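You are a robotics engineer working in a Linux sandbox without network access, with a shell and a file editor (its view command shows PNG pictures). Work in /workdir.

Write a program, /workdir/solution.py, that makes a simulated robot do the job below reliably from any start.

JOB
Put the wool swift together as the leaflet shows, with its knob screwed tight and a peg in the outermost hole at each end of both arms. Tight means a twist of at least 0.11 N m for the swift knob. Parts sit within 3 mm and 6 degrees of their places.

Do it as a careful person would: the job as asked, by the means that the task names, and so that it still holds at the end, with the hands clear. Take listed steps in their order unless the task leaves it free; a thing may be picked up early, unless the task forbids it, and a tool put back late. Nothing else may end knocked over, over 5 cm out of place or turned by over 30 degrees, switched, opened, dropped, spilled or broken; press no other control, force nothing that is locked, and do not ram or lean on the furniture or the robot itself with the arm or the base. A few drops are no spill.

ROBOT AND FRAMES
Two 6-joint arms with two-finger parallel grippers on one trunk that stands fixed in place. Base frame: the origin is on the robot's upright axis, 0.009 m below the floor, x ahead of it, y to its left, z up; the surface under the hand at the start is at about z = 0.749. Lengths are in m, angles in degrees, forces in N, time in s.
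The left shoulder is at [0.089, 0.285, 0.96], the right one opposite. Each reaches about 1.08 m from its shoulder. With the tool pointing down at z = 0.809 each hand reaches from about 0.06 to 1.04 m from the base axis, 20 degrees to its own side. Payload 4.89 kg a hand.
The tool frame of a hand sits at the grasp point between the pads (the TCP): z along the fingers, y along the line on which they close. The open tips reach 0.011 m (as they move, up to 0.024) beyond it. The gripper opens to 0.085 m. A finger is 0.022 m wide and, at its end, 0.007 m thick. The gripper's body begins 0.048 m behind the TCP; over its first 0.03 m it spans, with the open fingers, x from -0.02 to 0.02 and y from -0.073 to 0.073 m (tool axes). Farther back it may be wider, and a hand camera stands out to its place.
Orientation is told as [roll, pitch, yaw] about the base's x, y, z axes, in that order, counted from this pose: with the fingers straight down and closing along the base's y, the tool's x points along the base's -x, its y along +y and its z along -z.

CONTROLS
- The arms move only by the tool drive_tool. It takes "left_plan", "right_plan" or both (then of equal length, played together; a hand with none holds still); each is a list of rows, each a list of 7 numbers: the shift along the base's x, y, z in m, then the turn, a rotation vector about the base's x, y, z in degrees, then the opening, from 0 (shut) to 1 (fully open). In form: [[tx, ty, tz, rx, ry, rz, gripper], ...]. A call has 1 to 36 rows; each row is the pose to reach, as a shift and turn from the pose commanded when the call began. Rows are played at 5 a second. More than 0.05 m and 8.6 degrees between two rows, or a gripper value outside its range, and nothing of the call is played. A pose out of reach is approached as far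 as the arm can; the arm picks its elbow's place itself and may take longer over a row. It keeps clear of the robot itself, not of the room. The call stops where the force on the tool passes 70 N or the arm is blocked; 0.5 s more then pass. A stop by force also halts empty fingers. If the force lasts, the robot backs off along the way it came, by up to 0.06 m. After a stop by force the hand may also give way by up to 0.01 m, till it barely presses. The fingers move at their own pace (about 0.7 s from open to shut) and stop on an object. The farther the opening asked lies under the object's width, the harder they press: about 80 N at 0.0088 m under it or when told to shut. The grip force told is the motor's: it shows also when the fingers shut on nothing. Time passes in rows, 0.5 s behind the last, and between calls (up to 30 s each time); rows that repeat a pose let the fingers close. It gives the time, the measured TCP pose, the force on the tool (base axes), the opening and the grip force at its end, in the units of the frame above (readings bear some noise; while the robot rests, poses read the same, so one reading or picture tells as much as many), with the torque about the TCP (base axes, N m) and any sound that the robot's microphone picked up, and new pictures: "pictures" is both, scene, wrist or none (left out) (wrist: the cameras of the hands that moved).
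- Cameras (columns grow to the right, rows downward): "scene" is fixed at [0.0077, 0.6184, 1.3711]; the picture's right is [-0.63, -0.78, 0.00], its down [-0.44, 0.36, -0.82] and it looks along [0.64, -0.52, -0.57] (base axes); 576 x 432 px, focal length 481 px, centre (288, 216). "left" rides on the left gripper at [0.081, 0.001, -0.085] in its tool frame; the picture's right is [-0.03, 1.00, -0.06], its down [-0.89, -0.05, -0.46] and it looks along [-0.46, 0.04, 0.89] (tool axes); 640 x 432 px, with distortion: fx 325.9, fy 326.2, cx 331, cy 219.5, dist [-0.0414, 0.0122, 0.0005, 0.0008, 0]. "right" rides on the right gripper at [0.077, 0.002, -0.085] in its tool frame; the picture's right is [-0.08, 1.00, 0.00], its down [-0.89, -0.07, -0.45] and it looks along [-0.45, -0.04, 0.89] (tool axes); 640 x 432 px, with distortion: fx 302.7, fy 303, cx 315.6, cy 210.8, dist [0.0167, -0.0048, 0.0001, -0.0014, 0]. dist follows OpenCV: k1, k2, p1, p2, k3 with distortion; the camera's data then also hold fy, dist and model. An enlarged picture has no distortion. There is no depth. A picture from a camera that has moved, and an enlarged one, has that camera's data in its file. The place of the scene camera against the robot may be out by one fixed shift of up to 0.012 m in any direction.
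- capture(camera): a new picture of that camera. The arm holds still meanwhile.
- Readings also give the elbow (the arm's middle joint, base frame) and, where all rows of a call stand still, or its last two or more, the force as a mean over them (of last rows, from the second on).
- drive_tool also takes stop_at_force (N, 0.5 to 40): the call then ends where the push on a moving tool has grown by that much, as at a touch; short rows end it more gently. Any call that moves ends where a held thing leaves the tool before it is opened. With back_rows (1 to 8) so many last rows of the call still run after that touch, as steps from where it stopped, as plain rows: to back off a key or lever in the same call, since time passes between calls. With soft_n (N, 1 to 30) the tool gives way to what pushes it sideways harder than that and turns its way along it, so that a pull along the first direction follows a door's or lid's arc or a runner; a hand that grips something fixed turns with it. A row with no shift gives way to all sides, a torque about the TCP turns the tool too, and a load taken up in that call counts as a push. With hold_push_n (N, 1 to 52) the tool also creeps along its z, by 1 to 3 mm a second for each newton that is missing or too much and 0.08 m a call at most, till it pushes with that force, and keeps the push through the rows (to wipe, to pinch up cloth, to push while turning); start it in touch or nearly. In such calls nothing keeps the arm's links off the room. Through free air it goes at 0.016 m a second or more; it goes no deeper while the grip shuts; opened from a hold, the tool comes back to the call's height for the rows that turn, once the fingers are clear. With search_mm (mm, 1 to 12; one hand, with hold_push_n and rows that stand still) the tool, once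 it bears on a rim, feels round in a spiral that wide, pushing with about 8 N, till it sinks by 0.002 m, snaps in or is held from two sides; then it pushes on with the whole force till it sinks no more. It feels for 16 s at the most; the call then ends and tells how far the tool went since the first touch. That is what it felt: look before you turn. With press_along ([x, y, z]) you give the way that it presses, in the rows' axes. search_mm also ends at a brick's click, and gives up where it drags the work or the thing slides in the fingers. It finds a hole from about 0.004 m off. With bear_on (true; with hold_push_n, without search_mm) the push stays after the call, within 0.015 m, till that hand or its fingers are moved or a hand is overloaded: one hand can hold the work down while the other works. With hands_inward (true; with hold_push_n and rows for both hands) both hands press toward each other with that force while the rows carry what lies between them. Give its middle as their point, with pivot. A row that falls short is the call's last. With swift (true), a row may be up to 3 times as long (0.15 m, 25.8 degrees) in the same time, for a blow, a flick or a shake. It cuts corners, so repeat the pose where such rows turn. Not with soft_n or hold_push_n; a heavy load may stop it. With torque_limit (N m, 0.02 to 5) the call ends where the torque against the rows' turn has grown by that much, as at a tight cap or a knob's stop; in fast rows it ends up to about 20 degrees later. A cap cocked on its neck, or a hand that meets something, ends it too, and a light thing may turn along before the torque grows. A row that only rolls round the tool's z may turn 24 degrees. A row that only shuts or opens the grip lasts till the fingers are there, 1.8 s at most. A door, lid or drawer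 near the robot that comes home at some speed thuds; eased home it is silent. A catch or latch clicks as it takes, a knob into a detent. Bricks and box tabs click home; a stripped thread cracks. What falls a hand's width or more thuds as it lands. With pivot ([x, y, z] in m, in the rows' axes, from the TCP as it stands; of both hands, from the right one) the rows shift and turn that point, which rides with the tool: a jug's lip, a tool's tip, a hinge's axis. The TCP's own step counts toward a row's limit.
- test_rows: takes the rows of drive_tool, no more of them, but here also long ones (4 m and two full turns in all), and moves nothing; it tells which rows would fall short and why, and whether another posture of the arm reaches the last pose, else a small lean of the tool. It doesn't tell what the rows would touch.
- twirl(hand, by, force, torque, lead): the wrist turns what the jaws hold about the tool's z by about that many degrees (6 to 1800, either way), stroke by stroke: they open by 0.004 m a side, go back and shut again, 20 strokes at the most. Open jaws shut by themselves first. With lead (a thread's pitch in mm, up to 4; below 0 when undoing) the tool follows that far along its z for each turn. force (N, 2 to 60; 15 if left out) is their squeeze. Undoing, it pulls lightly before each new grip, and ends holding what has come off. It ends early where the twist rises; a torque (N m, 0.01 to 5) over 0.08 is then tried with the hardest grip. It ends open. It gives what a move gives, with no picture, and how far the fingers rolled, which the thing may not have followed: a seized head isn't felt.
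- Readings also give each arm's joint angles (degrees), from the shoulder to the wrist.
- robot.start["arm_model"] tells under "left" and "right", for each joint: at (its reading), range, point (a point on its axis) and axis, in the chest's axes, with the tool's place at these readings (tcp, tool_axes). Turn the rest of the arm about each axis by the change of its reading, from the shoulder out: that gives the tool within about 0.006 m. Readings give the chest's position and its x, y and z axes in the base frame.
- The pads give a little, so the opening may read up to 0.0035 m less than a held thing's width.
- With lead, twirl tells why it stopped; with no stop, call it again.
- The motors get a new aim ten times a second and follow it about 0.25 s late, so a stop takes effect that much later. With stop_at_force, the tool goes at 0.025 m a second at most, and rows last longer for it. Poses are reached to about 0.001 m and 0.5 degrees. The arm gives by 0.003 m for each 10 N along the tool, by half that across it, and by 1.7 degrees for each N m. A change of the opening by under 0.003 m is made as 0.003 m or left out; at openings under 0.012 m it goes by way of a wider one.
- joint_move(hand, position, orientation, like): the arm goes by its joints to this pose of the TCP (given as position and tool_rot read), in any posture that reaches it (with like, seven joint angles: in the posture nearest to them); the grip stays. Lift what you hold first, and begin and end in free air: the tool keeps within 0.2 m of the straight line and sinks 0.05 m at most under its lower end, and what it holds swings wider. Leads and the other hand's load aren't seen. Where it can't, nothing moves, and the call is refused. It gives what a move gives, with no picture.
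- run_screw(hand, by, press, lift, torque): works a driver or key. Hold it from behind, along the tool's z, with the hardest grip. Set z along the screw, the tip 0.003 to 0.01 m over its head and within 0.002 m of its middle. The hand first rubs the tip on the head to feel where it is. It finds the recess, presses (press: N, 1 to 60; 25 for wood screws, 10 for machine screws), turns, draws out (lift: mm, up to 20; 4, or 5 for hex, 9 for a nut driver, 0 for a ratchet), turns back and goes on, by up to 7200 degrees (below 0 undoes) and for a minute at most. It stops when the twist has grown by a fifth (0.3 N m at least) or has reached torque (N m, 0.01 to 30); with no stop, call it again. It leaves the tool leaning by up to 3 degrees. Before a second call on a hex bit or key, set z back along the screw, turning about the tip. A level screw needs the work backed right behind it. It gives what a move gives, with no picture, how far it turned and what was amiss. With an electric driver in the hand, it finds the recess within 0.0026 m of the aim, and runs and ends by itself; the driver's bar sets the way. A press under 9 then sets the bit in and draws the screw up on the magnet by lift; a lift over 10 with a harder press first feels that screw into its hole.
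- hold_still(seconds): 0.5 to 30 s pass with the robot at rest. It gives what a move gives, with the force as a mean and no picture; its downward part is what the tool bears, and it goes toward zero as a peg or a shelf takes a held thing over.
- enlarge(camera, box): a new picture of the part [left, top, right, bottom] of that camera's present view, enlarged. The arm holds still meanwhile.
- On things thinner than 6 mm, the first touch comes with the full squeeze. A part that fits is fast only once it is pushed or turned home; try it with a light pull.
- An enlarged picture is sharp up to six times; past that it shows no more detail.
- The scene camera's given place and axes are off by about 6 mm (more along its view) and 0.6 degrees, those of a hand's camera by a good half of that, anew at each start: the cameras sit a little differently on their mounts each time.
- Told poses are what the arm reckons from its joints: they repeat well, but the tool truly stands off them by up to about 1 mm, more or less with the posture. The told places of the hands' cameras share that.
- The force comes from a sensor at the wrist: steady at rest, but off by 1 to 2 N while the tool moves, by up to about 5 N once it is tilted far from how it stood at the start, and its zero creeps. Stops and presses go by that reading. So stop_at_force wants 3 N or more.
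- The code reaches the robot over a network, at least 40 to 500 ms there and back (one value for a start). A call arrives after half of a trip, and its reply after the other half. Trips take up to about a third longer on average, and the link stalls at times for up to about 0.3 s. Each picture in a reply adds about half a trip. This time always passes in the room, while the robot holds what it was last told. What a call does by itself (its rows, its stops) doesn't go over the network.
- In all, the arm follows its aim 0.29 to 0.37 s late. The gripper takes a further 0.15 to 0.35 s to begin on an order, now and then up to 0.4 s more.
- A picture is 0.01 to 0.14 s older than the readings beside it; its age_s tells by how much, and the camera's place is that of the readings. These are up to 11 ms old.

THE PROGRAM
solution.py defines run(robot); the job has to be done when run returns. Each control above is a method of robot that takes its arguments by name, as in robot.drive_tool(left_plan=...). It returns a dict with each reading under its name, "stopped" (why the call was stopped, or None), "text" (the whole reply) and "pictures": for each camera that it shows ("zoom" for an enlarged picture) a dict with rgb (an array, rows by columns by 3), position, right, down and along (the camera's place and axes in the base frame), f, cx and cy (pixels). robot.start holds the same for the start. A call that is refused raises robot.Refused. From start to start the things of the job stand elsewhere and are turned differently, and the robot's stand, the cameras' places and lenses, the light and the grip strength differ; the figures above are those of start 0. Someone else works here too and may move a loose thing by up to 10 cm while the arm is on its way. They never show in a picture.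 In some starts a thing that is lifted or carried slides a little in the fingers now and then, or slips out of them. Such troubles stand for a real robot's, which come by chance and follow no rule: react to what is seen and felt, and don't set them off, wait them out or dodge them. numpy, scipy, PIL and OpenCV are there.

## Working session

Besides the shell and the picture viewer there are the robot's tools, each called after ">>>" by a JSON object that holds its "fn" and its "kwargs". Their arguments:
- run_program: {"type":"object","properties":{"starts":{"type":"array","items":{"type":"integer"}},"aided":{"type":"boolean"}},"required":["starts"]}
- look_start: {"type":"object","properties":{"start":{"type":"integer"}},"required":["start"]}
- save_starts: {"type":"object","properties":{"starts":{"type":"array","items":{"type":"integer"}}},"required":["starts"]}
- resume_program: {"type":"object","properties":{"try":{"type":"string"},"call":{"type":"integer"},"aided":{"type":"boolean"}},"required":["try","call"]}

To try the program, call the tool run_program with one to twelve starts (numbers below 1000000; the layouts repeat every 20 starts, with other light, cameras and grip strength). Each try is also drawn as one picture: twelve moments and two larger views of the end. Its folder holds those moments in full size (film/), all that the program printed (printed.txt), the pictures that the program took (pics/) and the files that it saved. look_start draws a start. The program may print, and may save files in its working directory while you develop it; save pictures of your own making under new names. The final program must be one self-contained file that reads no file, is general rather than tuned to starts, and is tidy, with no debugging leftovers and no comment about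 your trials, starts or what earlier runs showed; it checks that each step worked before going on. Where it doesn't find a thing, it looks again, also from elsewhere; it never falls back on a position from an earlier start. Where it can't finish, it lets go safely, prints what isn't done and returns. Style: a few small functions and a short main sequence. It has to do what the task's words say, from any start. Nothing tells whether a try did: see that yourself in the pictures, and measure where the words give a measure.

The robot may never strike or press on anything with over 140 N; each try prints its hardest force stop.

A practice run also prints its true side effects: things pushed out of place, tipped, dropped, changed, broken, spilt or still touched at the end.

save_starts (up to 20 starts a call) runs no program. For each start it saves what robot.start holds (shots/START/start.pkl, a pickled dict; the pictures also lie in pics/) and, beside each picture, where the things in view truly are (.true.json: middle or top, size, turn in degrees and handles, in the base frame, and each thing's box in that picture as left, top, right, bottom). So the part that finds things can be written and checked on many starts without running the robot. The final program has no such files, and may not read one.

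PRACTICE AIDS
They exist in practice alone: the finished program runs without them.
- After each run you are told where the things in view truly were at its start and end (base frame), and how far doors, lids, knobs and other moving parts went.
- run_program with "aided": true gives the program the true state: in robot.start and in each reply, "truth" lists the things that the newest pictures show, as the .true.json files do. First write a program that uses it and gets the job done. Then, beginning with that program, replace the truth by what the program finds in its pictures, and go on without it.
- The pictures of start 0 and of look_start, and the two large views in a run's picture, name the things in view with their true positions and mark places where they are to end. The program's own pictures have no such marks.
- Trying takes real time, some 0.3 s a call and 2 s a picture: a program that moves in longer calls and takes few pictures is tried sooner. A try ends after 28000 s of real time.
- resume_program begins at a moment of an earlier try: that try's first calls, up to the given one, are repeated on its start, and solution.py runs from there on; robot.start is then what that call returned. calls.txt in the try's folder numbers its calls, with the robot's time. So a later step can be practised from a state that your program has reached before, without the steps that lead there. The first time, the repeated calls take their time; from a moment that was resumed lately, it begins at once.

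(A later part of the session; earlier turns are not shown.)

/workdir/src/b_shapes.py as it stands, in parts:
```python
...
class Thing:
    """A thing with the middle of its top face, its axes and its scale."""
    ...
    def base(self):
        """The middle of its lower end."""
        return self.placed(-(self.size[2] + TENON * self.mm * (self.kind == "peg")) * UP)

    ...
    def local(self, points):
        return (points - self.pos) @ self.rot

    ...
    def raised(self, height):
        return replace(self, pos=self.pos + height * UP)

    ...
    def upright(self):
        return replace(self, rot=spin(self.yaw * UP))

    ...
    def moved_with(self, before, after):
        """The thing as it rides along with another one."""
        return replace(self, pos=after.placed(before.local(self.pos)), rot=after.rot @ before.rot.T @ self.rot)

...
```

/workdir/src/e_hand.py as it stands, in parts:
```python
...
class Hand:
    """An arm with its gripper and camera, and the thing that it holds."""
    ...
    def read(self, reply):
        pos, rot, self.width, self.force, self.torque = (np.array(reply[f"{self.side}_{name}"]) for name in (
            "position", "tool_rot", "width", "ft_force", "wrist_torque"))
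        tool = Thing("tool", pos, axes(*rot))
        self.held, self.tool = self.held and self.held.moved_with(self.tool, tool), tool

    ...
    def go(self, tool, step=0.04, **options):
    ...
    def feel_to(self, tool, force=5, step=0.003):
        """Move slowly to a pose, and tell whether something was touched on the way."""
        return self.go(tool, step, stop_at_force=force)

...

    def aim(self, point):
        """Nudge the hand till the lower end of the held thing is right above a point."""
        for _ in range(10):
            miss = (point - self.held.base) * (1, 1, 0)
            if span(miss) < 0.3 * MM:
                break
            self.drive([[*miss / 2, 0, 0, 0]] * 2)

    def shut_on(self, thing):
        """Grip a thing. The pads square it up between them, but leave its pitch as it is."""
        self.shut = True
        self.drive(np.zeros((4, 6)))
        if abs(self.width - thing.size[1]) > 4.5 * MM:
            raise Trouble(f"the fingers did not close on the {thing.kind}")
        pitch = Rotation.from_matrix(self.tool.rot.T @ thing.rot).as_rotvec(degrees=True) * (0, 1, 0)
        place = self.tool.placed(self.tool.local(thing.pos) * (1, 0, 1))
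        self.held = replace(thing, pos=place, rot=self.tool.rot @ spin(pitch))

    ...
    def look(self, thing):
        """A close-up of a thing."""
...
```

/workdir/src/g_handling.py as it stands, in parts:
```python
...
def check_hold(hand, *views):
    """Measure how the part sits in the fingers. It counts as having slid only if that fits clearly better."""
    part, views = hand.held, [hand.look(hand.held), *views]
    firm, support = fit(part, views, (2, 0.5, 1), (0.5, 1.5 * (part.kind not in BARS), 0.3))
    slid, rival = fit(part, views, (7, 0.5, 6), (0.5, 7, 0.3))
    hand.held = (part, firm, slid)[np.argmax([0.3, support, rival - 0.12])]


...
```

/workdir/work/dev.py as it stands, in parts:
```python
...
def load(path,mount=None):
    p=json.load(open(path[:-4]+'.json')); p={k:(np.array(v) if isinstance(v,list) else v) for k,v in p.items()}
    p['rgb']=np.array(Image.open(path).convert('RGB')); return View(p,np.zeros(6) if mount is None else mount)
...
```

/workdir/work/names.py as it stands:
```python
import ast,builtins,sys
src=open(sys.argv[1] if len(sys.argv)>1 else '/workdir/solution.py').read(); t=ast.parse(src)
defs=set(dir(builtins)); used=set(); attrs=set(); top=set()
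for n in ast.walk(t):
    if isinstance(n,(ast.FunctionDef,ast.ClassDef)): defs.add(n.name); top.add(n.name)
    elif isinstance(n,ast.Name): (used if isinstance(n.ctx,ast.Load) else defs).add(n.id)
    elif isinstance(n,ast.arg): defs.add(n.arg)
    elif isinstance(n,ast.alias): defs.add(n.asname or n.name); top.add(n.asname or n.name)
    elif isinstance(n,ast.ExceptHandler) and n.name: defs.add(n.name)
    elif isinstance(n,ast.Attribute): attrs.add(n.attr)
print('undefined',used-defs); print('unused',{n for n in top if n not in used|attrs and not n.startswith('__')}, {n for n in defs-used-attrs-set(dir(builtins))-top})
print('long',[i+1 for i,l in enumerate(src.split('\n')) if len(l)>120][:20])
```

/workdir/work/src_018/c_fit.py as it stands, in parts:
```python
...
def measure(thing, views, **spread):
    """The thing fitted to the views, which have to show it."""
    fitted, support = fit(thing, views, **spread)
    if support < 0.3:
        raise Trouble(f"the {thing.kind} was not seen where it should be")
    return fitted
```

>>> {"fn": "resume_program", "kwargs": {"try": "022_start43", "call": 448, "aided": true}}

```text
start 43: the program ran to its end; ended at 817 s after 14 calls; force stops 0; side effects: sw peg1 is still touched; picture: runs/024_start43/film.png
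truly, at the start (base frame, m): 
truly, at the end (base frame, m): swift spindle foot middle [0.611, -0.206, 0.79], turned 80.0 degrees; swift cross foot middle [0.611, -0.206, 0.754], turned 170.0 degrees; swift spacer middle [0.611, -0.206, 0.781], turned 153.0 degrees; swift arm middle [0.611, -0.205, 0.811], turned 126.0 degrees; swift arm middle [0.611, -0.205, 0.811], turned -145.0 degrees; swift washer middle [0.611, -0.205, 0.821], turned -7.0 degrees; swift peg middle [0.755, -0.313, 0.765], turned -76.0 degrees; swift peg middle [0.501, -0.051, 0.87], turned 17.0 degrees; swift peg middle [0.81, -0.283, 0.807], turned 100.0 degrees; swift peg middle [0.806, -0.334, 0.806], turned -138.0 degrees; swift knob middle [0.611, -0.206, 0.836], turned 60.0 degrees; swift peg block middle [0.813, -0.259, 0.755], turned -95.0 degrees
start 816.1 [0.5015, -0.0509, 0.9118] [0.6, -0.1] [-0.7, -0.4, -0.3] arms 1[22] 1[17] [0.719, -0.361, 0.861]/1 [0.502, -0.051, 0.87]/0  
{'name': 'swift peg', 'centre': [0.719, -0.361, 0.861], 'size': [0.017, 0.017, 0.109], 'yaw': -15.0, 'tilt': 1, 'foot_top_z': [0.806, 0.915]}
peek None arms 1[24] 1[17] [0.719, -0.362, 0.855]/1 [0.502, -0.051, 0.87]/0
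peek None arms 3[36] 3[20] [0.718, -0.362, 0.85]/3 [0.502, -0.051, 0.87]/0
peek None arms 3[37] 3[19] [0.721, -0.363, 0.85]/4 [0.502, -0.051, 0.87]/0
peek None arms 2[28] 2[22] [0.725, -0.36, 0.856]/6 [0.502, -0.051, 0.87]/0
peek None arms 1[18] 1[19] [0.723, -0.359, 0.858]/3 [0.501, -0.051, 0.87]/1
peek None arms 1[22] 1[18] [0.742, -0.345, 0.881]/18 [0.501, -0.051, 0.87]/1
peek None arms 0[17] 0[17] [0.781, -0.316, 0.854]/50 [0.501, -0.051, 0.87]/1
peek None arms 0[16] 0[17] [0.803, -0.311, 0.801]/48 [0.501, -0.051, 0.87]/1
peek None arms 0[16] 0[16] [0.799, -0.311, 0.784]/64 [0.501, -0.051, 0.87]/1
peek None arms 0[16] 0[16] [0.786, -0.307, 0.78]/58 [0.501, -0.051, 0.87]/1
peek None arms 0[16] 0[16] [0.77, -0.308, 0.774]/88 [0.501, -0.051, 0.87]/1
peek None arms 0[16] 0[16] [0.758, -0.313, 0.768]/77 [0.501, -0.051, 0.87]/1
peek None arms 0[16] 0[16] [0.756, -0.313, 0.766]/75 [0.501, -0.051, 0.87]/1
peek None arms 0[16] 0[16] [0.755, -0.313, 0.765]/72 [0.501, -0.051, 0.87]/1
```

```bash
cd /workdir && cat > work/pegs2.py <<'EOF'
exec(open('/workdir/work/dev.py').read())
def cam(m):
    p=m[0]; return Thing('c',np.array(p['position']),np.column_stack([p[k] for k in ('right','down','along')]))
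rows=[]
for run in sorted(sum((glob.glob('/workdir/runs/%s_start*'%a) for a in sys.argv[1:]),[])):
    r=pickle.load(open(run+'/rec.pkl','rb')); line=''
    for g,vs,kw,t,q,who in r['fits']:
        if who=='check_hold' and g[0]=='peg' and kw['shift'][0]<5:
            peg=Thing(*t); c0=cam(vs[0]); print(line); line=run[-7:]
        if who=='enters':
            p=peg.moved_with(c0,cam(vs[0])); e=Thing(*g); d=(p.base-e.pos)*1000
            line+='  | tool(%5.2f %5.2f) arm(%5.2f %5.2f) z%5.1f -> %4.1f%s'%(*(d@p.upright().rot)[:2],*(d@e.rot),(t[1][2]-g[1][2])*1000,'*' if t[1][2]-g[1][2]<-0.0017 else ' ')
    print(line)
EOF
python work/pegs2.py 022 | grep start
```

```text
start40  | tool( 0.48 -0.16) arm( 0.49  0.10) z -4.1 -> -3.0*
start40  | tool( 0.02 -0.10) arm( 0.07 -0.08) z -3.6 ->  0.4   | tool(-0.16 -0.21) arm(-0.03 -0.27) z -8.7 ->  0.0   | tool( 0.35  0.18) arm( 0.21  0.34) z-13.4 ->  0.5 
start40  | tool( 0.15  0.90) arm( 0.32 -0.85) z -3.9 ->  0.2   | tool(-0.13  0.68) arm( 0.46 -0.53) z -8.2 ->  0.2   | tool(-0.11  0.56) arm( 0.38 -0.43) z-13.2 -> -0.1 
start40  | tool(-0.13  0.07) arm(-0.08  0.12) z -4.1 ->  0.3   | tool(-0.14 -0.10) arm(-0.17 -0.02) z -8.2 ->  0.1   | tool(-0.19  0.02) arm(-0.16  0.11) z-13.5 ->  0.1 
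start40  | tool(-0.55 -0.47) arm( 0.71  0.13) z -4.0 -> -0.3   | tool(-0.40 -0.21) arm( 0.45 -0.02) z -7.4 -> -0.6   | tool(-0.33 -0.06) arm( 0.31 -0.11) z-14.1 ->  0.1 
start41  | tool( 0.28  0.19) arm( 0.14  0.31) z -3.8 ->  0.2   | tool( 0.35  0.19) arm( 0.20  0.35) z -8.0 ->  0.1   | tool( 0.35  0.34) arm( 0.12  0.47) z-14.9 -> -0.2 
start41  | tool( 0.18  0.33) arm( 0.02 -0.38) z -4.4 ->  0.3   | tool( 0.46  0.40) arm(-0.18 -0.58) z -8.9 ->  0.7   | tool( 0.31  0.16) arm(-0.18 -0.30) z-15.0 ->  0.5 
start41  | tool( 0.92  0.16) arm( 0.70  0.62) z -4.5 -> -0.1   | tool( 0.67  0.06) arm( 0.54  0.40) z -8.3 -> -0.3   | tool( 0.84  0.30) arm( 0.55  0.70) z-15.3 -> -0.2 
start41  | tool( 0.05 -0.08) arm(-0.09  0.04) z -4.1 -> -0.1   | tool( 0.29 -0.16) arm(-0.33 -0.02) z -8.6 -> -0.4   | tool( 0.06 -0.11) arm(-0.11  0.06) z-15.4 -> -0.1 
start42  | tool( 0.87  0.03) arm( 0.73  0.47) z -4.1 ->  0.1   | tool( 0.64  0.10) arm( 0.49  0.42) z -8.6 -> -0.2   | tool( 0.63  0.21) arm( 0.44  0.51) z-15.6 ->  0.0 
start42  | tool( 0.22  0.16) arm(-0.11 -0.25) z -4.0 -> -1.4   | tool( 0.07  0.21) arm( 0.05 -0.22) z -8.7 -> -1.6   | tool( 0.60  0.28) arm(-0.37 -0.55) z-15.5 -> -3.6*
start42  | tool( 0.58 -0.06) arm(-0.52 -0.25) z -4.7 -> -0.7   | tool( 0.86 -0.10) arm(-0.78 -0.37) z -8.9 -> -0.9   | tool( 0.39 -0.04) arm(-0.35 -0.18) z-14.8 -> -3.8*
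start42  | tool(-0.80 -0.12) arm( 0.63  0.51) z -4.2 -> -4.1*
start42  | tool( 0.35  0.63) arm( 0.05 -0.72) z -3.8 ->  1.5   | tool( 0.51  0.85) arm( 0.03 -0.99) z -8.4 ->  1.6   | tool( 0.25  0.78) arm( 0.21 -0.79) z-15.6 -> -3.5*
start42  | tool(-0.18 -0.20) arm( 0.06  0.26) z -4.9 -> -0.8   | tool(-0.48 -0.08) arm( 0.38  0.30) z -8.3 -> -1.5   | tool( 0.02 -0.16) arm(-0.10  0.13) z-15.9 -> -1.0 
start42  | tool( 0.09  0.25) arm(-0.20 -0.18) z -3.8 ->  0.6   | tool( 0.07  0.03) arm(-0.08  0.01) z -8.4 ->  0.2   | tool( 0.20  0.03) arm(-0.19  0.07) z-15.2 ->  0.8 
start42  | tool( 0.44 -0.31) arm( 0.24 -0.49) z -4.3 ->  0.1   | tool( 0.19 -0.18) arm( 0.09 -0.25) z -8.9 ->  0.2   | tool( 0.50 -0.29) arm( 0.30 -0.49) z-14.7 ->  0.0 
start43  | tool( 0.67  0.02) arm( 0.57  0.35) z -3.8 ->  0.1   | tool( 0.72  0.29) arm( 0.48  0.62) z -7.9 ->  0.2   | tool( 0.77  0.10) arm( 0.62  0.47) z-14.0 ->  0.2 
start43  | tool(-0.09  0.03) arm( 0.09  0.02) z -3.4 -> -3.0*
start43  | tool( 0.48  0.22) arm(-0.30 -0.43) z -3.9 ->  0.2   | tool( 0.63  0.41) arm(-0.33 -0.68) z -7.6 -> -0.1   | tool( 0.43  0.19) arm(-0.27 -0.38) z-14.4 ->  0.1 
start43  | tool(-0.80  0.23) arm(-0.58  0.60) z -3.5 -> -0.4   | tool(-0.94  0.45) arm(-0.60  0.86) z -9.0 -> -1.0   | tool(-0.76  0.41) arm(-0.46  0.73) z-13.3 -> -0.9 
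start43  | tool( 0.23  0.27) arm(-0.33 -0.12) z -3.8 -> -0.3   | tool( 0.18  0.15) arm(-0.23 -0.04) z -6.9 -> -0.3   | tool( 0.09  0.28) arm(-0.22 -0.20) z-13.9 -> -0.3 
start45  | tool(-0.15  0.62) arm( 0.18  0.61) z -2.6 ->  0.2   | tool(-0.07  0.50) arm( 0.19  0.47) z -7.1 ->  0.1   | tool(-0.29  0.14) arm(-0.18  0.26) z-12.9 -> -0.1 
start45  | tool(-0.47  0.56) arm( 0.12 -0.72) z -3.8 -> -1.0   | tool( 0.00  0.44) arm(-0.22 -0.38) z -7.3 -> -0.7   | tool(-0.21  0.49) arm(-0.06 -0.53) z-13.0 -> -0.6 
start45  | tool( 0.16 -0.06) arm( 0.17  0.03) z -3.8 -> -0.2   | tool( 0.36  0.10) arm( 0.26  0.27) z -7.4 ->  0.2   | tool( 0.35  0.16) arm( 0.22  0.31) z-13.1 -> -2.6*
start45  | tool( 0.41 -0.32) arm( 0.52 -0.06) z -3.7 -> -2.9*
start45  | tool(-1.09  0.12) arm(-1.00 -0.43) z -3.4 -> -3.2*
start45  | tool(-0.57  0.63) arm(-0.82  0.23) z -3.5 -> -3.4*
start45  | tool(-0.28 -0.51) arm(-0.00 -0.59) z -3.0 -> -0.3   | tool(-0.24 -0.63) arm( 0.09 -0.67) z -7.7 -> -0.4   | tool(-0.21 -0.79) arm( 0.19 -0.79) z-13.4 -> -0.5 
start45  | tool(-0.13  0.05) arm( 0.14  0.03) z -3.6 -> -1.1   | tool(-0.33  0.12) arm( 0.34  0.07) z -6.8 -> -1.4   | tool(-0.27 -0.10) arm( 0.18  0.23) z-13.2 -> -2.1*
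start47  | tool(-0.00  0.20) arm(-0.10  0.17) z -3.8 ->  0.6   | tool( 0.10  0.34) arm(-0.09  0.35) z -7.8 ->  0.5   | tool(-0.13  0.10) arm(-0.17  0.02) z-13.8 ->  0.6 
start47  | tool( 0.27 -0.10) arm(-0.29 -0.05) z -3.6 -> -1.8*  | tool( 0.52 -0.38) arm(-0.64  0.07) z -7.9 ->  1.4   | tool( 0.30 -0.11) arm(-0.31 -0.05) z-14.3 ->  0.5 
start47  | tool(-0.28  0.22) arm(-0.36  0.05) z -3.8 -> -3.1*
start47  | tool( 0.68 -0.05) arm( 0.62  0.29) z -4.0 -> -3.2*
start47  | tool(-0.06  0.34) arm(-0.22  0.27) z -3.4 -> -0.1   | tool(-0.28  0.23) arm(-0.35  0.07) z -8.3 -> -0.7   | tool(-0.15  0.39) arm(-0.32  0.27) z-14.6 -> -0.4 
start47  | tool( 0.08  0.52) arm( 0.33  0.40) z -4.0 -> -4.0*
start47
start47
start47  | tool(-0.31  0.20) arm(-0.37 -0.03) z -4.6 -> -0.0   | tool(-0.50  0.17) arm(-0.50 -0.17) z -8.0 ->  0.1   | tool(-0.52  0.18) arm(-0.53 -0.17) z-14.5 -> -0.3 
start48  | tool( 0.66 -0.20) arm( 0.67  0.18) z -4.0 ->  0.3   | tool( 0.50 -0.47) arm( 0.67 -0.14) z -7.6 ->  0.4   | tool( 0.51 -0.26) arm( 0.57  0.05) z-13.6 ->  0.2 
start48  | tool( 0.09 -0.38) arm(-0.28  0.28) z -4.0 -> -0.6   | tool(-0.26 -0.29) arm( 0.07  0.38) z -7.1 -> -1.3   | tool( 0.08 -0.60) arm(-0.38  0.47) z-13.3 -> -1.0 
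start48  | tool( 0.24  0.46) arm(-0.03  0.52) z -3.5 ->  0.4   | tool( 0.02  0.62) arm(-0.31  0.54) z -8.3 ->  0.3   | tool( 0.10  0.34) arm(-0.09  0.34) z-12.8 -> -3.0*
start48  | tool( 0.58  0.35) arm( 0.30  0.60) z -3.9 ->  0.4   | tool( 0.56  0.01) arm( 0.47  0.31) z -7.2 ->  0.3   | tool( 0.72  0.52) arm( 0.32  0.83) z-13.4 ->  0.7 
start48  | tool(-0.14 -0.00) arm(-0.12  0.06) z -3.6 ->  0.4   | tool(-0.22 -0.05) arm(-0.22  0.06) z -8.0 ->  0.4   | tool(-0.28 -0.08) arm(-0.28  0.06) z-12.8 -> -0.0 
start49  | tool( 0.20 -0.66) arm(-0.15 -0.67) z -3.6 -> -0.5   | tool( 0.07 -0.37) arm(-0.12 -0.36) z -8.9 -> -0.6   | tool( 0.14 -0.50) arm(-0.13 -0.50) z-15.3 -> -0.7 
start49  | tool( 0.53  0.10) arm(-0.50  0.18) z -3.4 -> -1.0   | tool( 0.48  0.10) arm(-0.47  0.16) z -8.5 -> -1.0   | tool( 0.51  0.12) arm(-0.50  0.15) z-15.1 -> -1.0 
start49  | tool( 0.22 -0.06) arm( 0.22  0.05) z -3.2 ->  0.6   | tool( 0.00 -0.08) arm( 0.04 -0.07) z -8.4 ->  0.5   | tool( 0.13  0.01) arm( 0.11  0.07) z-15.0 ->  0.2 
start49  | tool(-0.01 -0.39) arm(-0.19  0.34) z -4.0 -> -0.3   | tool( 0.11 -0.19) arm(-0.19  0.11) z -8.0 ->  0.2   | tool(-0.04 -0.30) arm(-0.12  0.27) z-14.2 -> -5.0*
start49  | tool( 0.26  0.59) arm( 0.09 -0.64) z -4.5 -> -3.3*
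start49
start49
start49
start49
start49
start49
start49
start49
start50  | tool( 0.20 -0.37) arm( 0.37 -0.21) z -4.0 ->  0.8   | tool( 0.27 -0.32) arm( 0.39 -0.13) z -8.2 ->  0.8   | tool( 0.06 -0.53) arm( 0.34 -0.42) z-14.2 ->  0.8 
start50  | tool(-0.12  0.19) arm( 0.20 -0.10) z -3.9 -> -0.0   | tool( 0.33  0.32) arm(-0.11 -0.45) z -7.7 ->  0.6   | tool( 0.17  0.26) arm(-0.01 -0.31) z-14.4 ->  0.6 
start50  | tool( 0.34 -0.27) arm( 0.17 -0.40) z -3.9 ->  0.3   | tool( 0.45 -0.48) arm( 0.17 -0.64) z -7.7 ->  1.2   | tool( 0.38 -0.39) arm( 0.15 -0.52) z-14.4 ->  0.3 
start50  | tool( 0.07  0.01) arm(-0.06  0.03) z -4.2 ->  0.2   | tool(-0.03  0.03) arm( 0.01 -0.04) z -8.1 -> -0.8   | tool( 0.14  0.18) arm(-0.21 -0.10) z-15.1 -> -0.7 
start51  | tool(-0.16 -0.10) arm(-0.19 -0.01) z -4.5 -> -0.1   | tool( 0.04 -0.14) arm(-0.03 -0.14) z -8.0 ->  0.3   | tool( 0.10 -0.13) arm( 0.03 -0.17) z-13.9 ->  0.4 
start51  | tool( 0.08 -0.04) arm(-0.06  0.07) z -4.6 ->  0.3   | tool( 0.04 -0.19) arm( 0.06  0.19) z -8.8 -> -0.8   | tool( 0.08 -0.26) arm( 0.06  0.27) z-14.9 ->  0.5 
start51  | tool( 0.02 -0.26) arm( 0.15 -0.21) z -3.9 ->  0.6   | tool( 0.01 -0.01) arm( 0.01 -0.00) z -7.9 ->  0.6   | tool(-0.23 -0.12) arm(-0.14 -0.22) z-14.2 -> -0.1 
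start51  | tool( 0.18  0.24) arm(-0.03 -0.30) z -3.9 ->  0.5   | tool( 0.02  0.16) arm( 0.07 -0.14) z -8.8 -> -0.4   | tool( 0.30  0.29) arm(-0.10 -0.40) z-14.1 ->  0.9 
```

```bash
cd /workdir && n=$(grep -n "== set_peg" runs/022_start45/log.txt | head -1 | cut -d: -f1); sed -n "$n,\$p" runs/022_start45/log.txt | grep -v TRUTH | head -32 | cut -c1-140
cat > work/resume_head.py <<'EOF'

def revive(robot, run, call, side):
    """A hand with the calibration of an earlier run."""
    rec = pickle.load(open(f"/workdir/runs/{run}/rec.pkl", "rb"))
    start = pickle.load(open("/workdir/shots/0/start.pkl", "rb"))
    pic = robot.capture(camera=side)
    robot.start = dict(robot.start, arm_model=start["arm_model"], pictures=pic["pictures"])
    hand = Hand(robot, side)
    hand.mount[:] = list(rec["states"].values())[0][3][side == "right"]
    return hand, rec
EOF
ls shots/0
```

```text
== set_peg arm end call 375
== locate peg peg call 375
 376  764.2 r n=7 [ 0.634  -0.0738  1.0283] [0.2, -0.2, 5.1] w45.2 F [ 0.   0.1 -0.4] Tz 0.01  
 377  767.3 r n=11 [ 0.879  -0.3529  1.0284] [0.3, 0.3, 52.2] w45.2 F [ 0.4  0.3 -0.8] Tz 0.01  
 379  769.7 r n=6 [ 0.751  -0.2539  1.0285] [-0.2, 0.1, 52.6] w45.2 F [ 0.2  0.1 -0.4] Tz 0.01  
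  FIT 77 peg n=2 q=0.70 [ 0.8255 -0.3053  0.8435] d [ -1.1 -10.4  -0.4] r [0. 0. 0.] yaw 82.3 s 0.928
== fetch peg peg call 380
 381  772.3 r n=6 [ 0.8254 -0.3057  0.8877] [-0.1, -0.4, 52.1] w31.3 F [-0.2  0.1  0.2] Tz 0.02  
 382  773.8 r n=3 [ 0.8255 -0.3054  0.8803] [0.2, 0.3, 52.1] w31.3 F [-0.5  0.2 -0.4] Tz 0.01 {'stop_at_force': 5} 
  FIT 78 peg n=1 q=0.92 [ 0.8261 -0.3048  0.8435] d [ 0.7 -0.1  0. ] r [0. 0. 0.] yaw 52.3 s 0.928
 384  777.3 r n=11 [ 0.8258 -0.3048  0.8311] [-0.3, 0.1, 52.6] w31.3 F [ 0.1  0.3 -0.9] Tz 0.02 {'stop_at_force': 5} 
 385  779.7 r n=4 [ 0.8258 -0.3048  0.8311] [-0.3, 0.1, 52.6] w14.8 F [-0.1  0.2 -0.8] Tz 0.02  
 386  781.8 r n=6 [ 0.8259 -0.3047  0.9538] [-0.2, 0.1, 52.6] w14.8 F [-0.6  0.3 -0.5] Tz 0.0  
 387  784.2 r n=8 [ 0.7469 -0.0469  0.9532] [0.1, -0.2, 20.4] w14.8 F [ 0.1  0.  -0.2] Tz 0.01  
 389  786.4 r n=5 [0.6978 0.0852 0.9535] [0.1, -0.1, 20.5] w14.8 F [-0.9 -0.1 -0.5] Tz 0.02  
  FIT 79 arm end n=2 q=0.97 [0.7155 0.0164 0.8042] d [ 2.1 -1.2 -0.3] r [ 0.  0. -0.] yaw 50.4 s 0.928
 391  788.3 r n=3 [0.7159 0.0156 0.953 ] [-0.3, 0.1, 20.5] w14.8 F [-0.5  0.3 -0.8] Tz 0.02  
 392  791.2 r n=10 [0.7151 0.0173 0.9092] [0.4, 0.3, 20.5] w14.8 F [-0.4 -0.2 -0.7] Tz 0.01 {'stop_at_force': 5} 
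  FIT 80 peg n=2 q=0.88 [0.7152 0.0172 0.9218] d [-0.1 -0.   0.2] r [-0.2 -0.   0. ] yaw 20.5 s 0.928
  FIT 81 peg n=2 q=0.88 [0.7148 0.0171 0.9224] d [-0.6 -0.   0.7] r [-0.2 -0.2  0. ] yaw 20.5 s 0.928
  FIT 82 arm end n=1 q=0.81 [0.7155 0.0163 0.8042] d [-0.1 -0.   0. ] r [0. 0. 0.] yaw 50.4 s 0.928
 395  793.9 r n=4 [0.7155 0.0158 0.8966] [0.2, 0.2, 20.5] w14.8 F [-0.9  0.3  0. ] Tz 0.0 {'stop_at_force': 5} 
 396  795.1 r n=2 [0.7154 0.016  0.8966] [0.2, 0.2, 20.5] w14.8 F [-0.9  0.2  0. ] Tz 0.0  
 397  796.4 r n=2 [0.7158 0.017  0.8962] [0.2, 0.2, 20.5] w14.8 F [-0.5 -0.1  0.1] Tz -0.01  
 398  797.7 r n=2 [0.7158 0.017  0.8963] [0.2, 0.2, 20.5] w14.8 F [-0.5 -0.1  0.2] Tz -0.01  
 399  798.9 r n=2 [0.7158 0.017  0.8963] [0.2, 0.2, 20.5] w14.8 F [-0.5 -0.2  0.2] Tz 0.0  
 400  800.2 r n=2 [0.7153 0.0158 0.8963] [0.2, 0.2, 20.5] w14.8 F [-0.6 -0.4 -0.1] Tz 0.0  
 401  801.5 r n=2 [0.7157 0.017  0.8962] [0.2, 0.2, 20.5] w14.8 F [-0.5 -0.2  0.6] Tz 0.0  
 402  802.7 r n=2 [0.7157 0.0169 0.8962] [0.2, 0.2, 20.5] w14.8 F [-0.8 -0.3  0.5] Tz 0.0  
 403  804.0 r n=2 [0.7153 0.0161 0.8961] [0.2, 0.2, 20.5] w14.8 F [0.  0.5 0.4] Tz 0.01  
 404  805.2 r n=2 [0.7153 0.0161 0.8961] [0.2, 0.2, 20.5] w14.8 F [-0.3  0.3  0.2] Tz 0.01  
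 405  806.5 r n=2 [0.7156 0.0168 0.8963] [0.2, 0.2, 20.5] w14.8 F [-0.2  0.8 -0.2] Tz -0.01  
pics
start.pkl
```

```bash
cd /workdir && python - <<'EOF'
s=open('/workdir/src/e_hand.py').read()
a,b=s.index("    def aim"),s.index("    def shut_on")
s=s[:a]+'''    def aim(self, point):
        """Bring the lower end of the held thing down to just above a point.

        The arm makes no very small moves, so each sideways correction rides on a step down.
        """
        for height, share in ((0.008, 1), (0.005, 0.7), (0.002, 0.5)):
            shift = (point + height * UP - self.held.base) * (share, share, 1)
            self.feel_to(replace(self.tool, pos=self.tool.pos + shift))

'''+s[b:]
open('/workdir/src/e_hand.py','w').write(s)
EOF
cat > work/mk.sh <<'EOF'
# experiment build: library + resume helpers + stdin
cd /workdir; (cat src/[a-y]_*.py; echo "import pickle"; echo "np.set_printoptions(precision=2, suppress=True, linewidth=200)"; cat work/resume_head.py -) > solution.py; python work/names.py | head -1
EOF
sh work/mk.sh <<'EOF'
def run(robot):
    hand, rec = revive(robot, "022_start45", 392, "right")
    hand.shut = True; hand.opening = 0.031
    hand.held = Thing(*rec["fits"][80][3]); end = Thing(*rec["fits"][82][3])
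    rot = hand.held.upright().rot
    offs = [(0,0),(0,0),(0,0)] + [(r*np.cos(a), r*np.sin(a)) for r in (0.35, 0.7, 1.05) for a in np.arange(8)*np.pi/4] + [(0,0)]*3
    for x, y in offs:
        view = hand.look(end.raised(0.02)); b0 = hand.held.base
        check_hold(hand, view)
        e0 = end; end = measure(end, [view], shift=(1.5, 3, 0))
        hand.aim(end.pos + rot @ (x * MM, y * MM, 0))
        line = "%5.2f %5.2f dpeg %s dend %s" % (x, y, (hand.held.base - b0) @ rot * 1000, e0.local(end.pos)[:2] * 1000)
        for depth in (2.5, 7, 13):
            hand.feel_to(hand.tool.raised(end.pos[2] - depth * end.mm - hand.held.base[2]), 3.5, 0.0015)
            now, _ = fit(end, [hand.look(end.raised(0.02))], (0.7, 0.7, 4))
            line += " | %s -> %s" % ((hand.held.base - end.pos) @ rot * 1000 if depth < 3 else "", np.round((now.pos - end.pos) @ rot * 1000, 1))
            if now.pos[2] < end.pos[2] - 1.5 * MM: line += " ***"; break
        print(line)
        hand.go(hand.tool.raised(end.pos[2] + 0.014 - hand.held.base[2]), 0.002)
EOF
```

```text
undefined set()
```

>>> {"fn": "resume_program", "kwargs": {"try": "022_start45", "call": 392, "aided": true}}

```text
start 45: the program ran to its end; ended at 1192 s after 311 calls; force stops 0; side effects: sw peg0 is still touched; picture: runs/025_start45/film.png
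truly, at the start (base frame, m): 
truly, at the end (base frame, m): swift spindle foot middle [0.603, -0.12, 0.777], turned -176.0 degrees; swift cross foot middle [0.602, -0.12, 0.744], turned 95.0 degrees; swift spacer middle [0.603, -0.12, 0.769], turned 119.0 degrees; swift arm middle [0.603, -0.119, 0.797], turned -130.0 degrees; swift arm middle [0.603, -0.12, 0.796], turned -40.0 degrees; swift washer middle [0.603, -0.12, 0.806], turned -134.0 degrees; swift washer middle [0.602, -0.12, 0.787], turned -97.0 degrees; swift peg middle [0.716, 0.017, 0.868], turned -54.0 degrees; swift peg middle [0.82, -0.351, 0.793], turned 20.0 degrees; swift peg middle [0.814, -0.397, 0.793], turned 112.0 degrees; swift peg middle [0.809, -0.443, 0.793], turned 175.0 degrees; swift knob middle [0.603, -0.12, 0.82], turned -98.0 degrees; washer rest middle [0.853, 0.154, 0.744], turned -97.0 degrees; wool swift leaflet middle [1.029, -0.248, 0.859], turned -88.0 degrees; swift peg block middle [0.817, -0.374, 0.745], turned -97.0 degrees
4] | [ 0.39 -0.3  -1.8 ] -> [ 0.1  0.  -0. ] |  -> [ 0. -0.  0.] |  -> [ 0.3 -0.4  0.3]
 0.70  0.00 dpeg [  0.85  -0.78 -11.89] dend [-0.02 -0.63] | [ 0.35 -0.09 -2.58] -> [-0.2 -0.  -0.5] |  -> [-0.2 -0.1 -0.3] |  -> [-0.3 -0.7 -2.8] ***
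 0.49  0.49 dpeg [  0.25   0.97 -12.  ] dend [-0.14  0.2 ] | [ 0.61  0.6  -2.38] -> [ 0.3  0.  -1.5] |  -> [ 0.2  0.1 -0.2] |  -> [-0.5 -0.4 -1.3]
 0.00  0.70 dpeg [ -0.27   0.53 -12.2 ] dend [0.74 0.05] | [-0.33  1.   -1.78] -> [-0.2  0.3 -0.5] |  -> [-0.2  0.4 -0.2] |  -> [-0.3 -0.6 -4.2] ***
-0.49  0.49 dpeg [ -0.64  -0.35 -11.89] dend [-0.16  0.79] | [-0.68  0.24 -2.27] -> [-0.1 -0.  -1.8] ***
-0.70  0.00 dpeg [ -1.13  -0.71 -12.17] dend [-0.23  0.12] | [-0.76 -0.33 -2.55] -> [-0.1  0.1 -1.8] ***
-0.49 -0.49 dpeg [ -0.08  -0.69 -11.33] dend [ 0.02 -0.05] | [-0.8  -0.48 -2.18] -> [-0.2 -0.2 -2.2] ***
-0.00 -0.70 dpeg [  1.23  -0.1  -12.  ] dend [0.07 0.15] | [ 0.16 -0.65 -2.08] -> [ 0.  -0.7 -0. ] |  -> [ 0.  -0.7  0. ] |  -> [ 0.1 -1.  -0.3]
 0.49 -0.49 dpeg [ -0.06   0.11 -11.19] dend [-0.83 -0.86] | [ 0.7  -0.71 -2.27] -> [ 0.4 -0.1  0.3] |  -> [ 0.3 -0.1  0.8] |  -> [-0.3 -1.1 -1.2]
 1.05  0.00 dpeg [  1.39  -0.57 -11.87] dend [ 0.49 -0.52] | [ 1.15 -0.34 -2.14] -> [ 0.2 -0.1 -1.6] ***
 0.74  0.74 dpeg [ -0.47   0.42 -11.72] dend [-0.23 -0.25] | [ 0.89  0.47 -1.86] -> [ 0.3  0.2 -1.1] |  -> [0.2 0.  0.3] |  -> [-0.6 -0.7 -1.5]
 0.00  1.05 dpeg [  0.16  -0.19 -12.05] dend [1.19 0.2 ] | [-0.23  0.44 -2.41] -> [-0.1 -0.1 -0.2] |  -> [-0.1  0.3 -0.3] |  -> [ 0.1  0.2 -0.1]
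-0.74  0.74 dpeg [ -0.65   0.09 -11.86] dend [0.08 0.2 ] | [-0.84  0.64 -2.28] -> [-0.5  0.4 -2.1] ***
-1.05  0.00 dpeg [ -0.78  -0.54 -11.36] dend [-0.22  0.75] | [-0.56  0.02 -2.53] -> [-0.1 -0.  -1.8] ***
-0.74 -0.74 dpeg [ -0.34  -0.83 -12.27] dend [-0.09 -0.04] | [-0.25 -0.85 -2.21] -> [ 0.  -0.  -1.7] ***
-0.00 -1.05 dpeg [  0.02   0.59 -12.44] dend [-0.2  0.1] | [ 0.13 -1.04 -1.85] -> [ 0.1  0.3 -1.8] ***
 0.74 -0.74 dpeg [  1.14   0.34 -11.03] dend [0.03 0.01] | [ 0.88 -0.58 -2.87] -> [ 0.1 -0.3  0.1] |  -> [ 0.1 -0.5  0.4] |  -> [ 0.3 -0.5  0.2]
 0.00  0.00 dpeg [ -0.73  -0.45 -11.49] dend [ 0.19 -0.57] | [-0.16 -0.26 -2.56] -> [ 0.1  0.  -1.9] ***
 0.00  0.00 dpeg [  0.3    0.18 -12.36] dend [-0.21 -0.12] | [-0.1   0.27 -2.32] -> [-0.   0.1  0.2] |  -> [-0.1 -0.1 -0.4] |  -> [ 0.1  0.1 -0.3]
 0.00  0.00 dpeg [ -0.68   0.29 -11.43] dend [ 0.05 -0.01] | [-0.33  0.14 -2.65] -> [ 0.   0.  -0.1] |  -> [-0.   0.1 -0.2] |  -> [-0.4 -0.8 -2.4] ***
```

```bash
cd /workdir && cut -c1-160 runs/025_start45/printed.txt | sed -E 's/dpeg \[[^]]*\]//' | head -12
```

```text
 0.00  0.00  dend [ 0.33 -0.16] | [ 0.12 -0.31 -2.26] -> [-0.1 -0.2 -1.5] ***
 0.00  0.00  dend [-0.16  0.02] | [-0.23 -0.09 -2.54] -> [-0.   0.1 -0.1] |  -> [0.1 0.  0.3] |  -> [ 0.1  0.  -0.1]
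 0.00  0.00  dend [-0.05 -0.01] | [-0.24  0.71 -2.85] -> [-0.1  0.2 -0. ] |  -> [ 0.  -0.2 -0. ] |  -> [-0.5 -1.  -1.2]
 0.35  0.00  dend [ 0.25 -0.28] | [ 0.26 -0.   -2.49] -> [ 0.1 -0.  -0.2] |  -> [-0.  -0.2 -0.2] |  -> [ 0.1 -0.2 -0.4]
 0.25  0.25  dend [-0.2 -0.1] | [ 0.37  0.08 -2.85] -> [0.1 0.2 0. ] |  -> [0.1 0.1 0. ] |  -> [-0.6 -0.7 -1.7] ***
 0.00  0.35  dend [0.3  0.27] | [-0.31  0.44 -2.85] -> [-0.1 -0.1 -0.1] |  -> [ 0.1 -0.1 -0. ] |  -> [ 0.  -0.2 -0.4]
-0.25  0.25  dend [-0.18  0.28] | [-0.46 -0.25 -2.73] -> [-0.1 -0.1 -1.9] ***
-0.35  0.00  dend [-0.09 -0.23] | [-0.53  0.45 -2.67] -> [-0.   0.1 -0.2] |  -> [-0.1  0.1 -0.3] |  -> [ 0.1 -0.1 -0.4]
-0.25 -0.25  dend [0.16 0.04] | [-0.76 -0.27 -2.02] -> [-0.1 -0.2 -1.9] ***
-0.00 -0.35  dend [-0.47  0.04] | [-0.26 -0.46 -1.7 ] -> [ 0.1 -0.1 -0.8] |  -> [ 0.1 -0.1 -5.6] ***
 0.25 -0.25  dend [-0.01 -0.24] | [ 0.39 -0.3  -1.8 ] -> [ 0.1  0.  -0. ] |  -> [ 0. -0.  0.] |  -> [ 0.3 -0.4  0.3]
 0.70  0.00  dend [-0.02 -0.63] | [ 0.35 -0.09 -2.58] -> [-0.2 -0.  -0.5] |  -> [-0.2 -0.1 -0.3] |  -> [-0.3 -0.7 -2.8] ***
```

```bash
cd /workdir && for p in "42 -3.6" "45 -2.6" "48 -3. " "49 -5. "; do set -- $p; n=$(grep -nE "arm end n=1.* $2 ?\] r" runs/022_start$1/log.txt | head -1 | cut -d: -f1); sed -n "$((n-7)),$((n))p" runs/022_start$1/log.txt | grep -E "swift arm|FIT" | cut -c1-110; echo; done
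cat > solution.py <<'EOF'
import numpy as np, pickle
def run(robot):
    rng = np.random.default_rng(0); out = []
    def mv(rows, tag, **kw):
        r = robot.drive_tool(right_plan=[[*map(float, np.array(row) / 1000), 0, 0, 0, 0] for row in rows], **kw)
        out.append((tag, rows[-1], r["right_position"], r["right_tool_rot"], r["right_joint angles"]))
    mv([[0, 0, 20], [0, 0, 40], [0, 0, 40]], "up")
    for i in range(8):
        for k in range(5):
            d = [*rng.uniform(-0.6, 0.6, 2), -3]; mv([d, d], "diag")
        mv([[0, 0, 15]] * 2, "up")
    for i in range(6):
        for k in range(5):
            d = np.array([*rng.uniform(-0.6, 0.6, 2), -3]); mv([d / 2, d, d], "feel", stop_at_force=5)
        mv([[0, 0, 15]] * 2, "up")
    for i in range(30):
        d = np.array([*rng.uniform(-0.6, 0.6, 2), 0]); mv([d + (3, 3, 3), d + (3, 3, 3), d + (1.5, 1.5, 1.5), d, d], "side")
    for ax in (0, 1):
        for sgn in (1, -1):
            for i in range(12): mv([np.eye(3)[ax] * 0.2 * sgn] * 2, "step")
    pickle.dump(out, open("out.pkl", "wb"))
EOF
```

```text
  FIT 95 arm end n=1 q=0.57 [ 0.4831 -0.0987  0.8276] d [-0.  -0.3 -1.6] r [0. 0. 0.] yaw 167.8 s 1.075
      TRUTH swift arm [0.683, -0.143, 0.819] 77.0 180 [0.811, 0.828]
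  FIT 96 arm end n=1 q=0.43 [ 0.4832 -0.1008  0.8256] d [-0.6  1.7 -3.6] r [0. 0. 0.] yaw 167.8 s 1.075

  FIT 101 arm end n=1 q=0.61 [ 0.7391 -0.2333  0.8038] d [ 0.2 -0.  -0.2] r [0. 0. 0.] yaw -39.7 s 0.928
  FIT 102 arm end n=1 q=0.55 [ 0.7393 -0.2332  0.8042] d [0.2 0.1 0.2] r [0. 0. 0.] yaw -39.7 s 0.928
  FIT 103 arm end n=1 q=0.23 [ 0.739  -0.2324  0.8013] d [-0.5  0.5 -2.6] r [0. 0. 0.] yaw -39.7 s 0.928

  FIT 113 arm end n=1 q=0.60 [ 0.6407 -0.2762  0.8109] d [-0.1  0.1  0.4] r [ 0.  0. -0.] yaw -84.4 s 0.952
  FIT 114 arm end n=1 q=0.51 [ 0.6408 -0.276   0.8109] d [-0.3  0.2  0.3] r [ 0.  0. -0.] yaw -84.4 s 0.952
  FIT 115 arm end n=1 q=0.27 [ 0.6413 -0.2755  0.8075] d [-0.7  0.7 -3. ] r [ 0.  0. -0.] yaw -84.4 s 0.952

  FIT 120 arm end n=1 q=0.67 [0.5706 0.0243 0.8084] d [ 0.   0.4 -0.3] r [ 0.  0. -0.] yaw 122.0 s 1.035
  FIT 121 arm end n=1 q=0.57 [0.5708 0.0243 0.8089] d [0.  0.3 0.2] r [ 0.  0. -0.] yaw 122.0 s 1.035
  FIT 122 arm end n=1 q=0.18 [0.571  0.0258 0.8036] d [ 1.1 -0.7 -5. ] r [ 0.  0. -0.] yaw 122.0 s 1.035
```

>>> {"fn": "resume_program", "kwargs": {"try": "022_start45", "call": 392}}

```text
start 45: the program ran to its end; ended at 1021 s after 163 calls; force stops 0; side effects: sw peg0 is still touched; picture: runs/026_start45/film.png
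truly, at the start (base frame, m): 
truly, at the end (base frame, m): swift spindle foot middle [0.603, -0.12, 0.777], turned -176.0 degrees; swift cross foot middle [0.602, -0.12, 0.744], turned 95.0 degrees; swift spacer middle [0.603, -0.12, 0.769], turned 119.0 degrees; swift arm middle [0.603, -0.12, 0.797], turned -129.0 degrees; swift arm middle [0.603, -0.12, 0.796], turned -39.0 degrees; swift washer middle [0.603, -0.12, 0.806], turned -134.0 degrees; swift peg middle [0.72, 0.022, 0.911], turned -54.0 degrees; swift peg middle [0.82, -0.351, 0.793], turned 20.0 degrees; swift peg middle [0.814, -0.397, 0.793], turned 112.0 degrees; swift peg middle [0.809, -0.443, 0.793], turned 175.0 degrees; swift knob middle [0.603, -0.12, 0.82], turned -98.0 degrees; washer rest middle [0.853, 0.154, 0.744], turned -97.0 degrees; wool swift leaflet middle [1.029, -0.248, 0.859], turned -88.0 degrees
```

```bash
cd /workdir && ls && ls src work runs | head -150 && cat build.sh && wc -l src/*.py
```

```text
build.sh
data
pics
runs
shots
solution.py
src
start0
work
runs:
002_start0
003_start0
004_start0
005_start0
006_start0
007_start0
008_start0
009_start0
010_start0
011_start0
011_start1
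011_start2
011_start3
011_start4
011_start5
012_start0
012_start1
012_start2
012_start3
012_start4
012_start5
012_start6
012_start7
012_start8
012_start9
013_start10
013_start11
013_start12
013_start13
013_start14
013_start15
013_start16
013_start17
013_start18
013_start19
014_start0
015_start21
015_start22
015_start23
015_start24
015_start25
015_start26
015_start27
015_start28
015_start29
015_start30
016_start31
016_start32
016_start33
016_start34
016_start35
016_start36
016_start37
016_start38
016_start39
017_start0
017_start1
017_start17
017_start2
017_start4
017_start8
018_start0
018_start1
018_start17
018_start2
018_start4
018_start8
019_start8
020_start8
021_start0
022_start40
022_start41
022_start42
022_start43
022_start44
022_start45
022_start46
022_start47
022_start48
022_start49
022_start50
022_start51
023_start43
024_start43
025_start45
026_start45

src:
a_head.py
b_shapes.py
c_fit.py
d_map.py
e_hand.py
f_bench.py
g_handling.py
h_job.py
z_debug.py

work:
collect.py
dev.py
exp_head.py
layouts.pkl
lf.png
lib0.py
m0.pkl
mk.sh
mos.png
mos.py
names.py
o.png
pegs.py
pegs2.py
pics.py
qs.py
resume_head.py
sc0.png
sc12.png
sc18.png
sc6.png
show.py
src_018
summ.py
summ.txt
t1.py
t10.py
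t11.py
t2.py
t3.py
t4.py
t5.py
t6.py
t7.py
t8.py
t9.py
cd /workdir; cat src/[a-y]_*.py src/z_debug.py > solution.py; python -c "import ast;ast.parse(open('solution.py').read())"; wc -l solution.py
   84 src/a_head.py
  125 src/b_shapes.py
  131 src/c_fit.py
  116 src/d_map.py
  187 src/e_hand.py
  182 src/f_bench.py
  154 src/g_handling.py
  166 src/h_job.py
   66 src/z_debug.py
 1211 total
```

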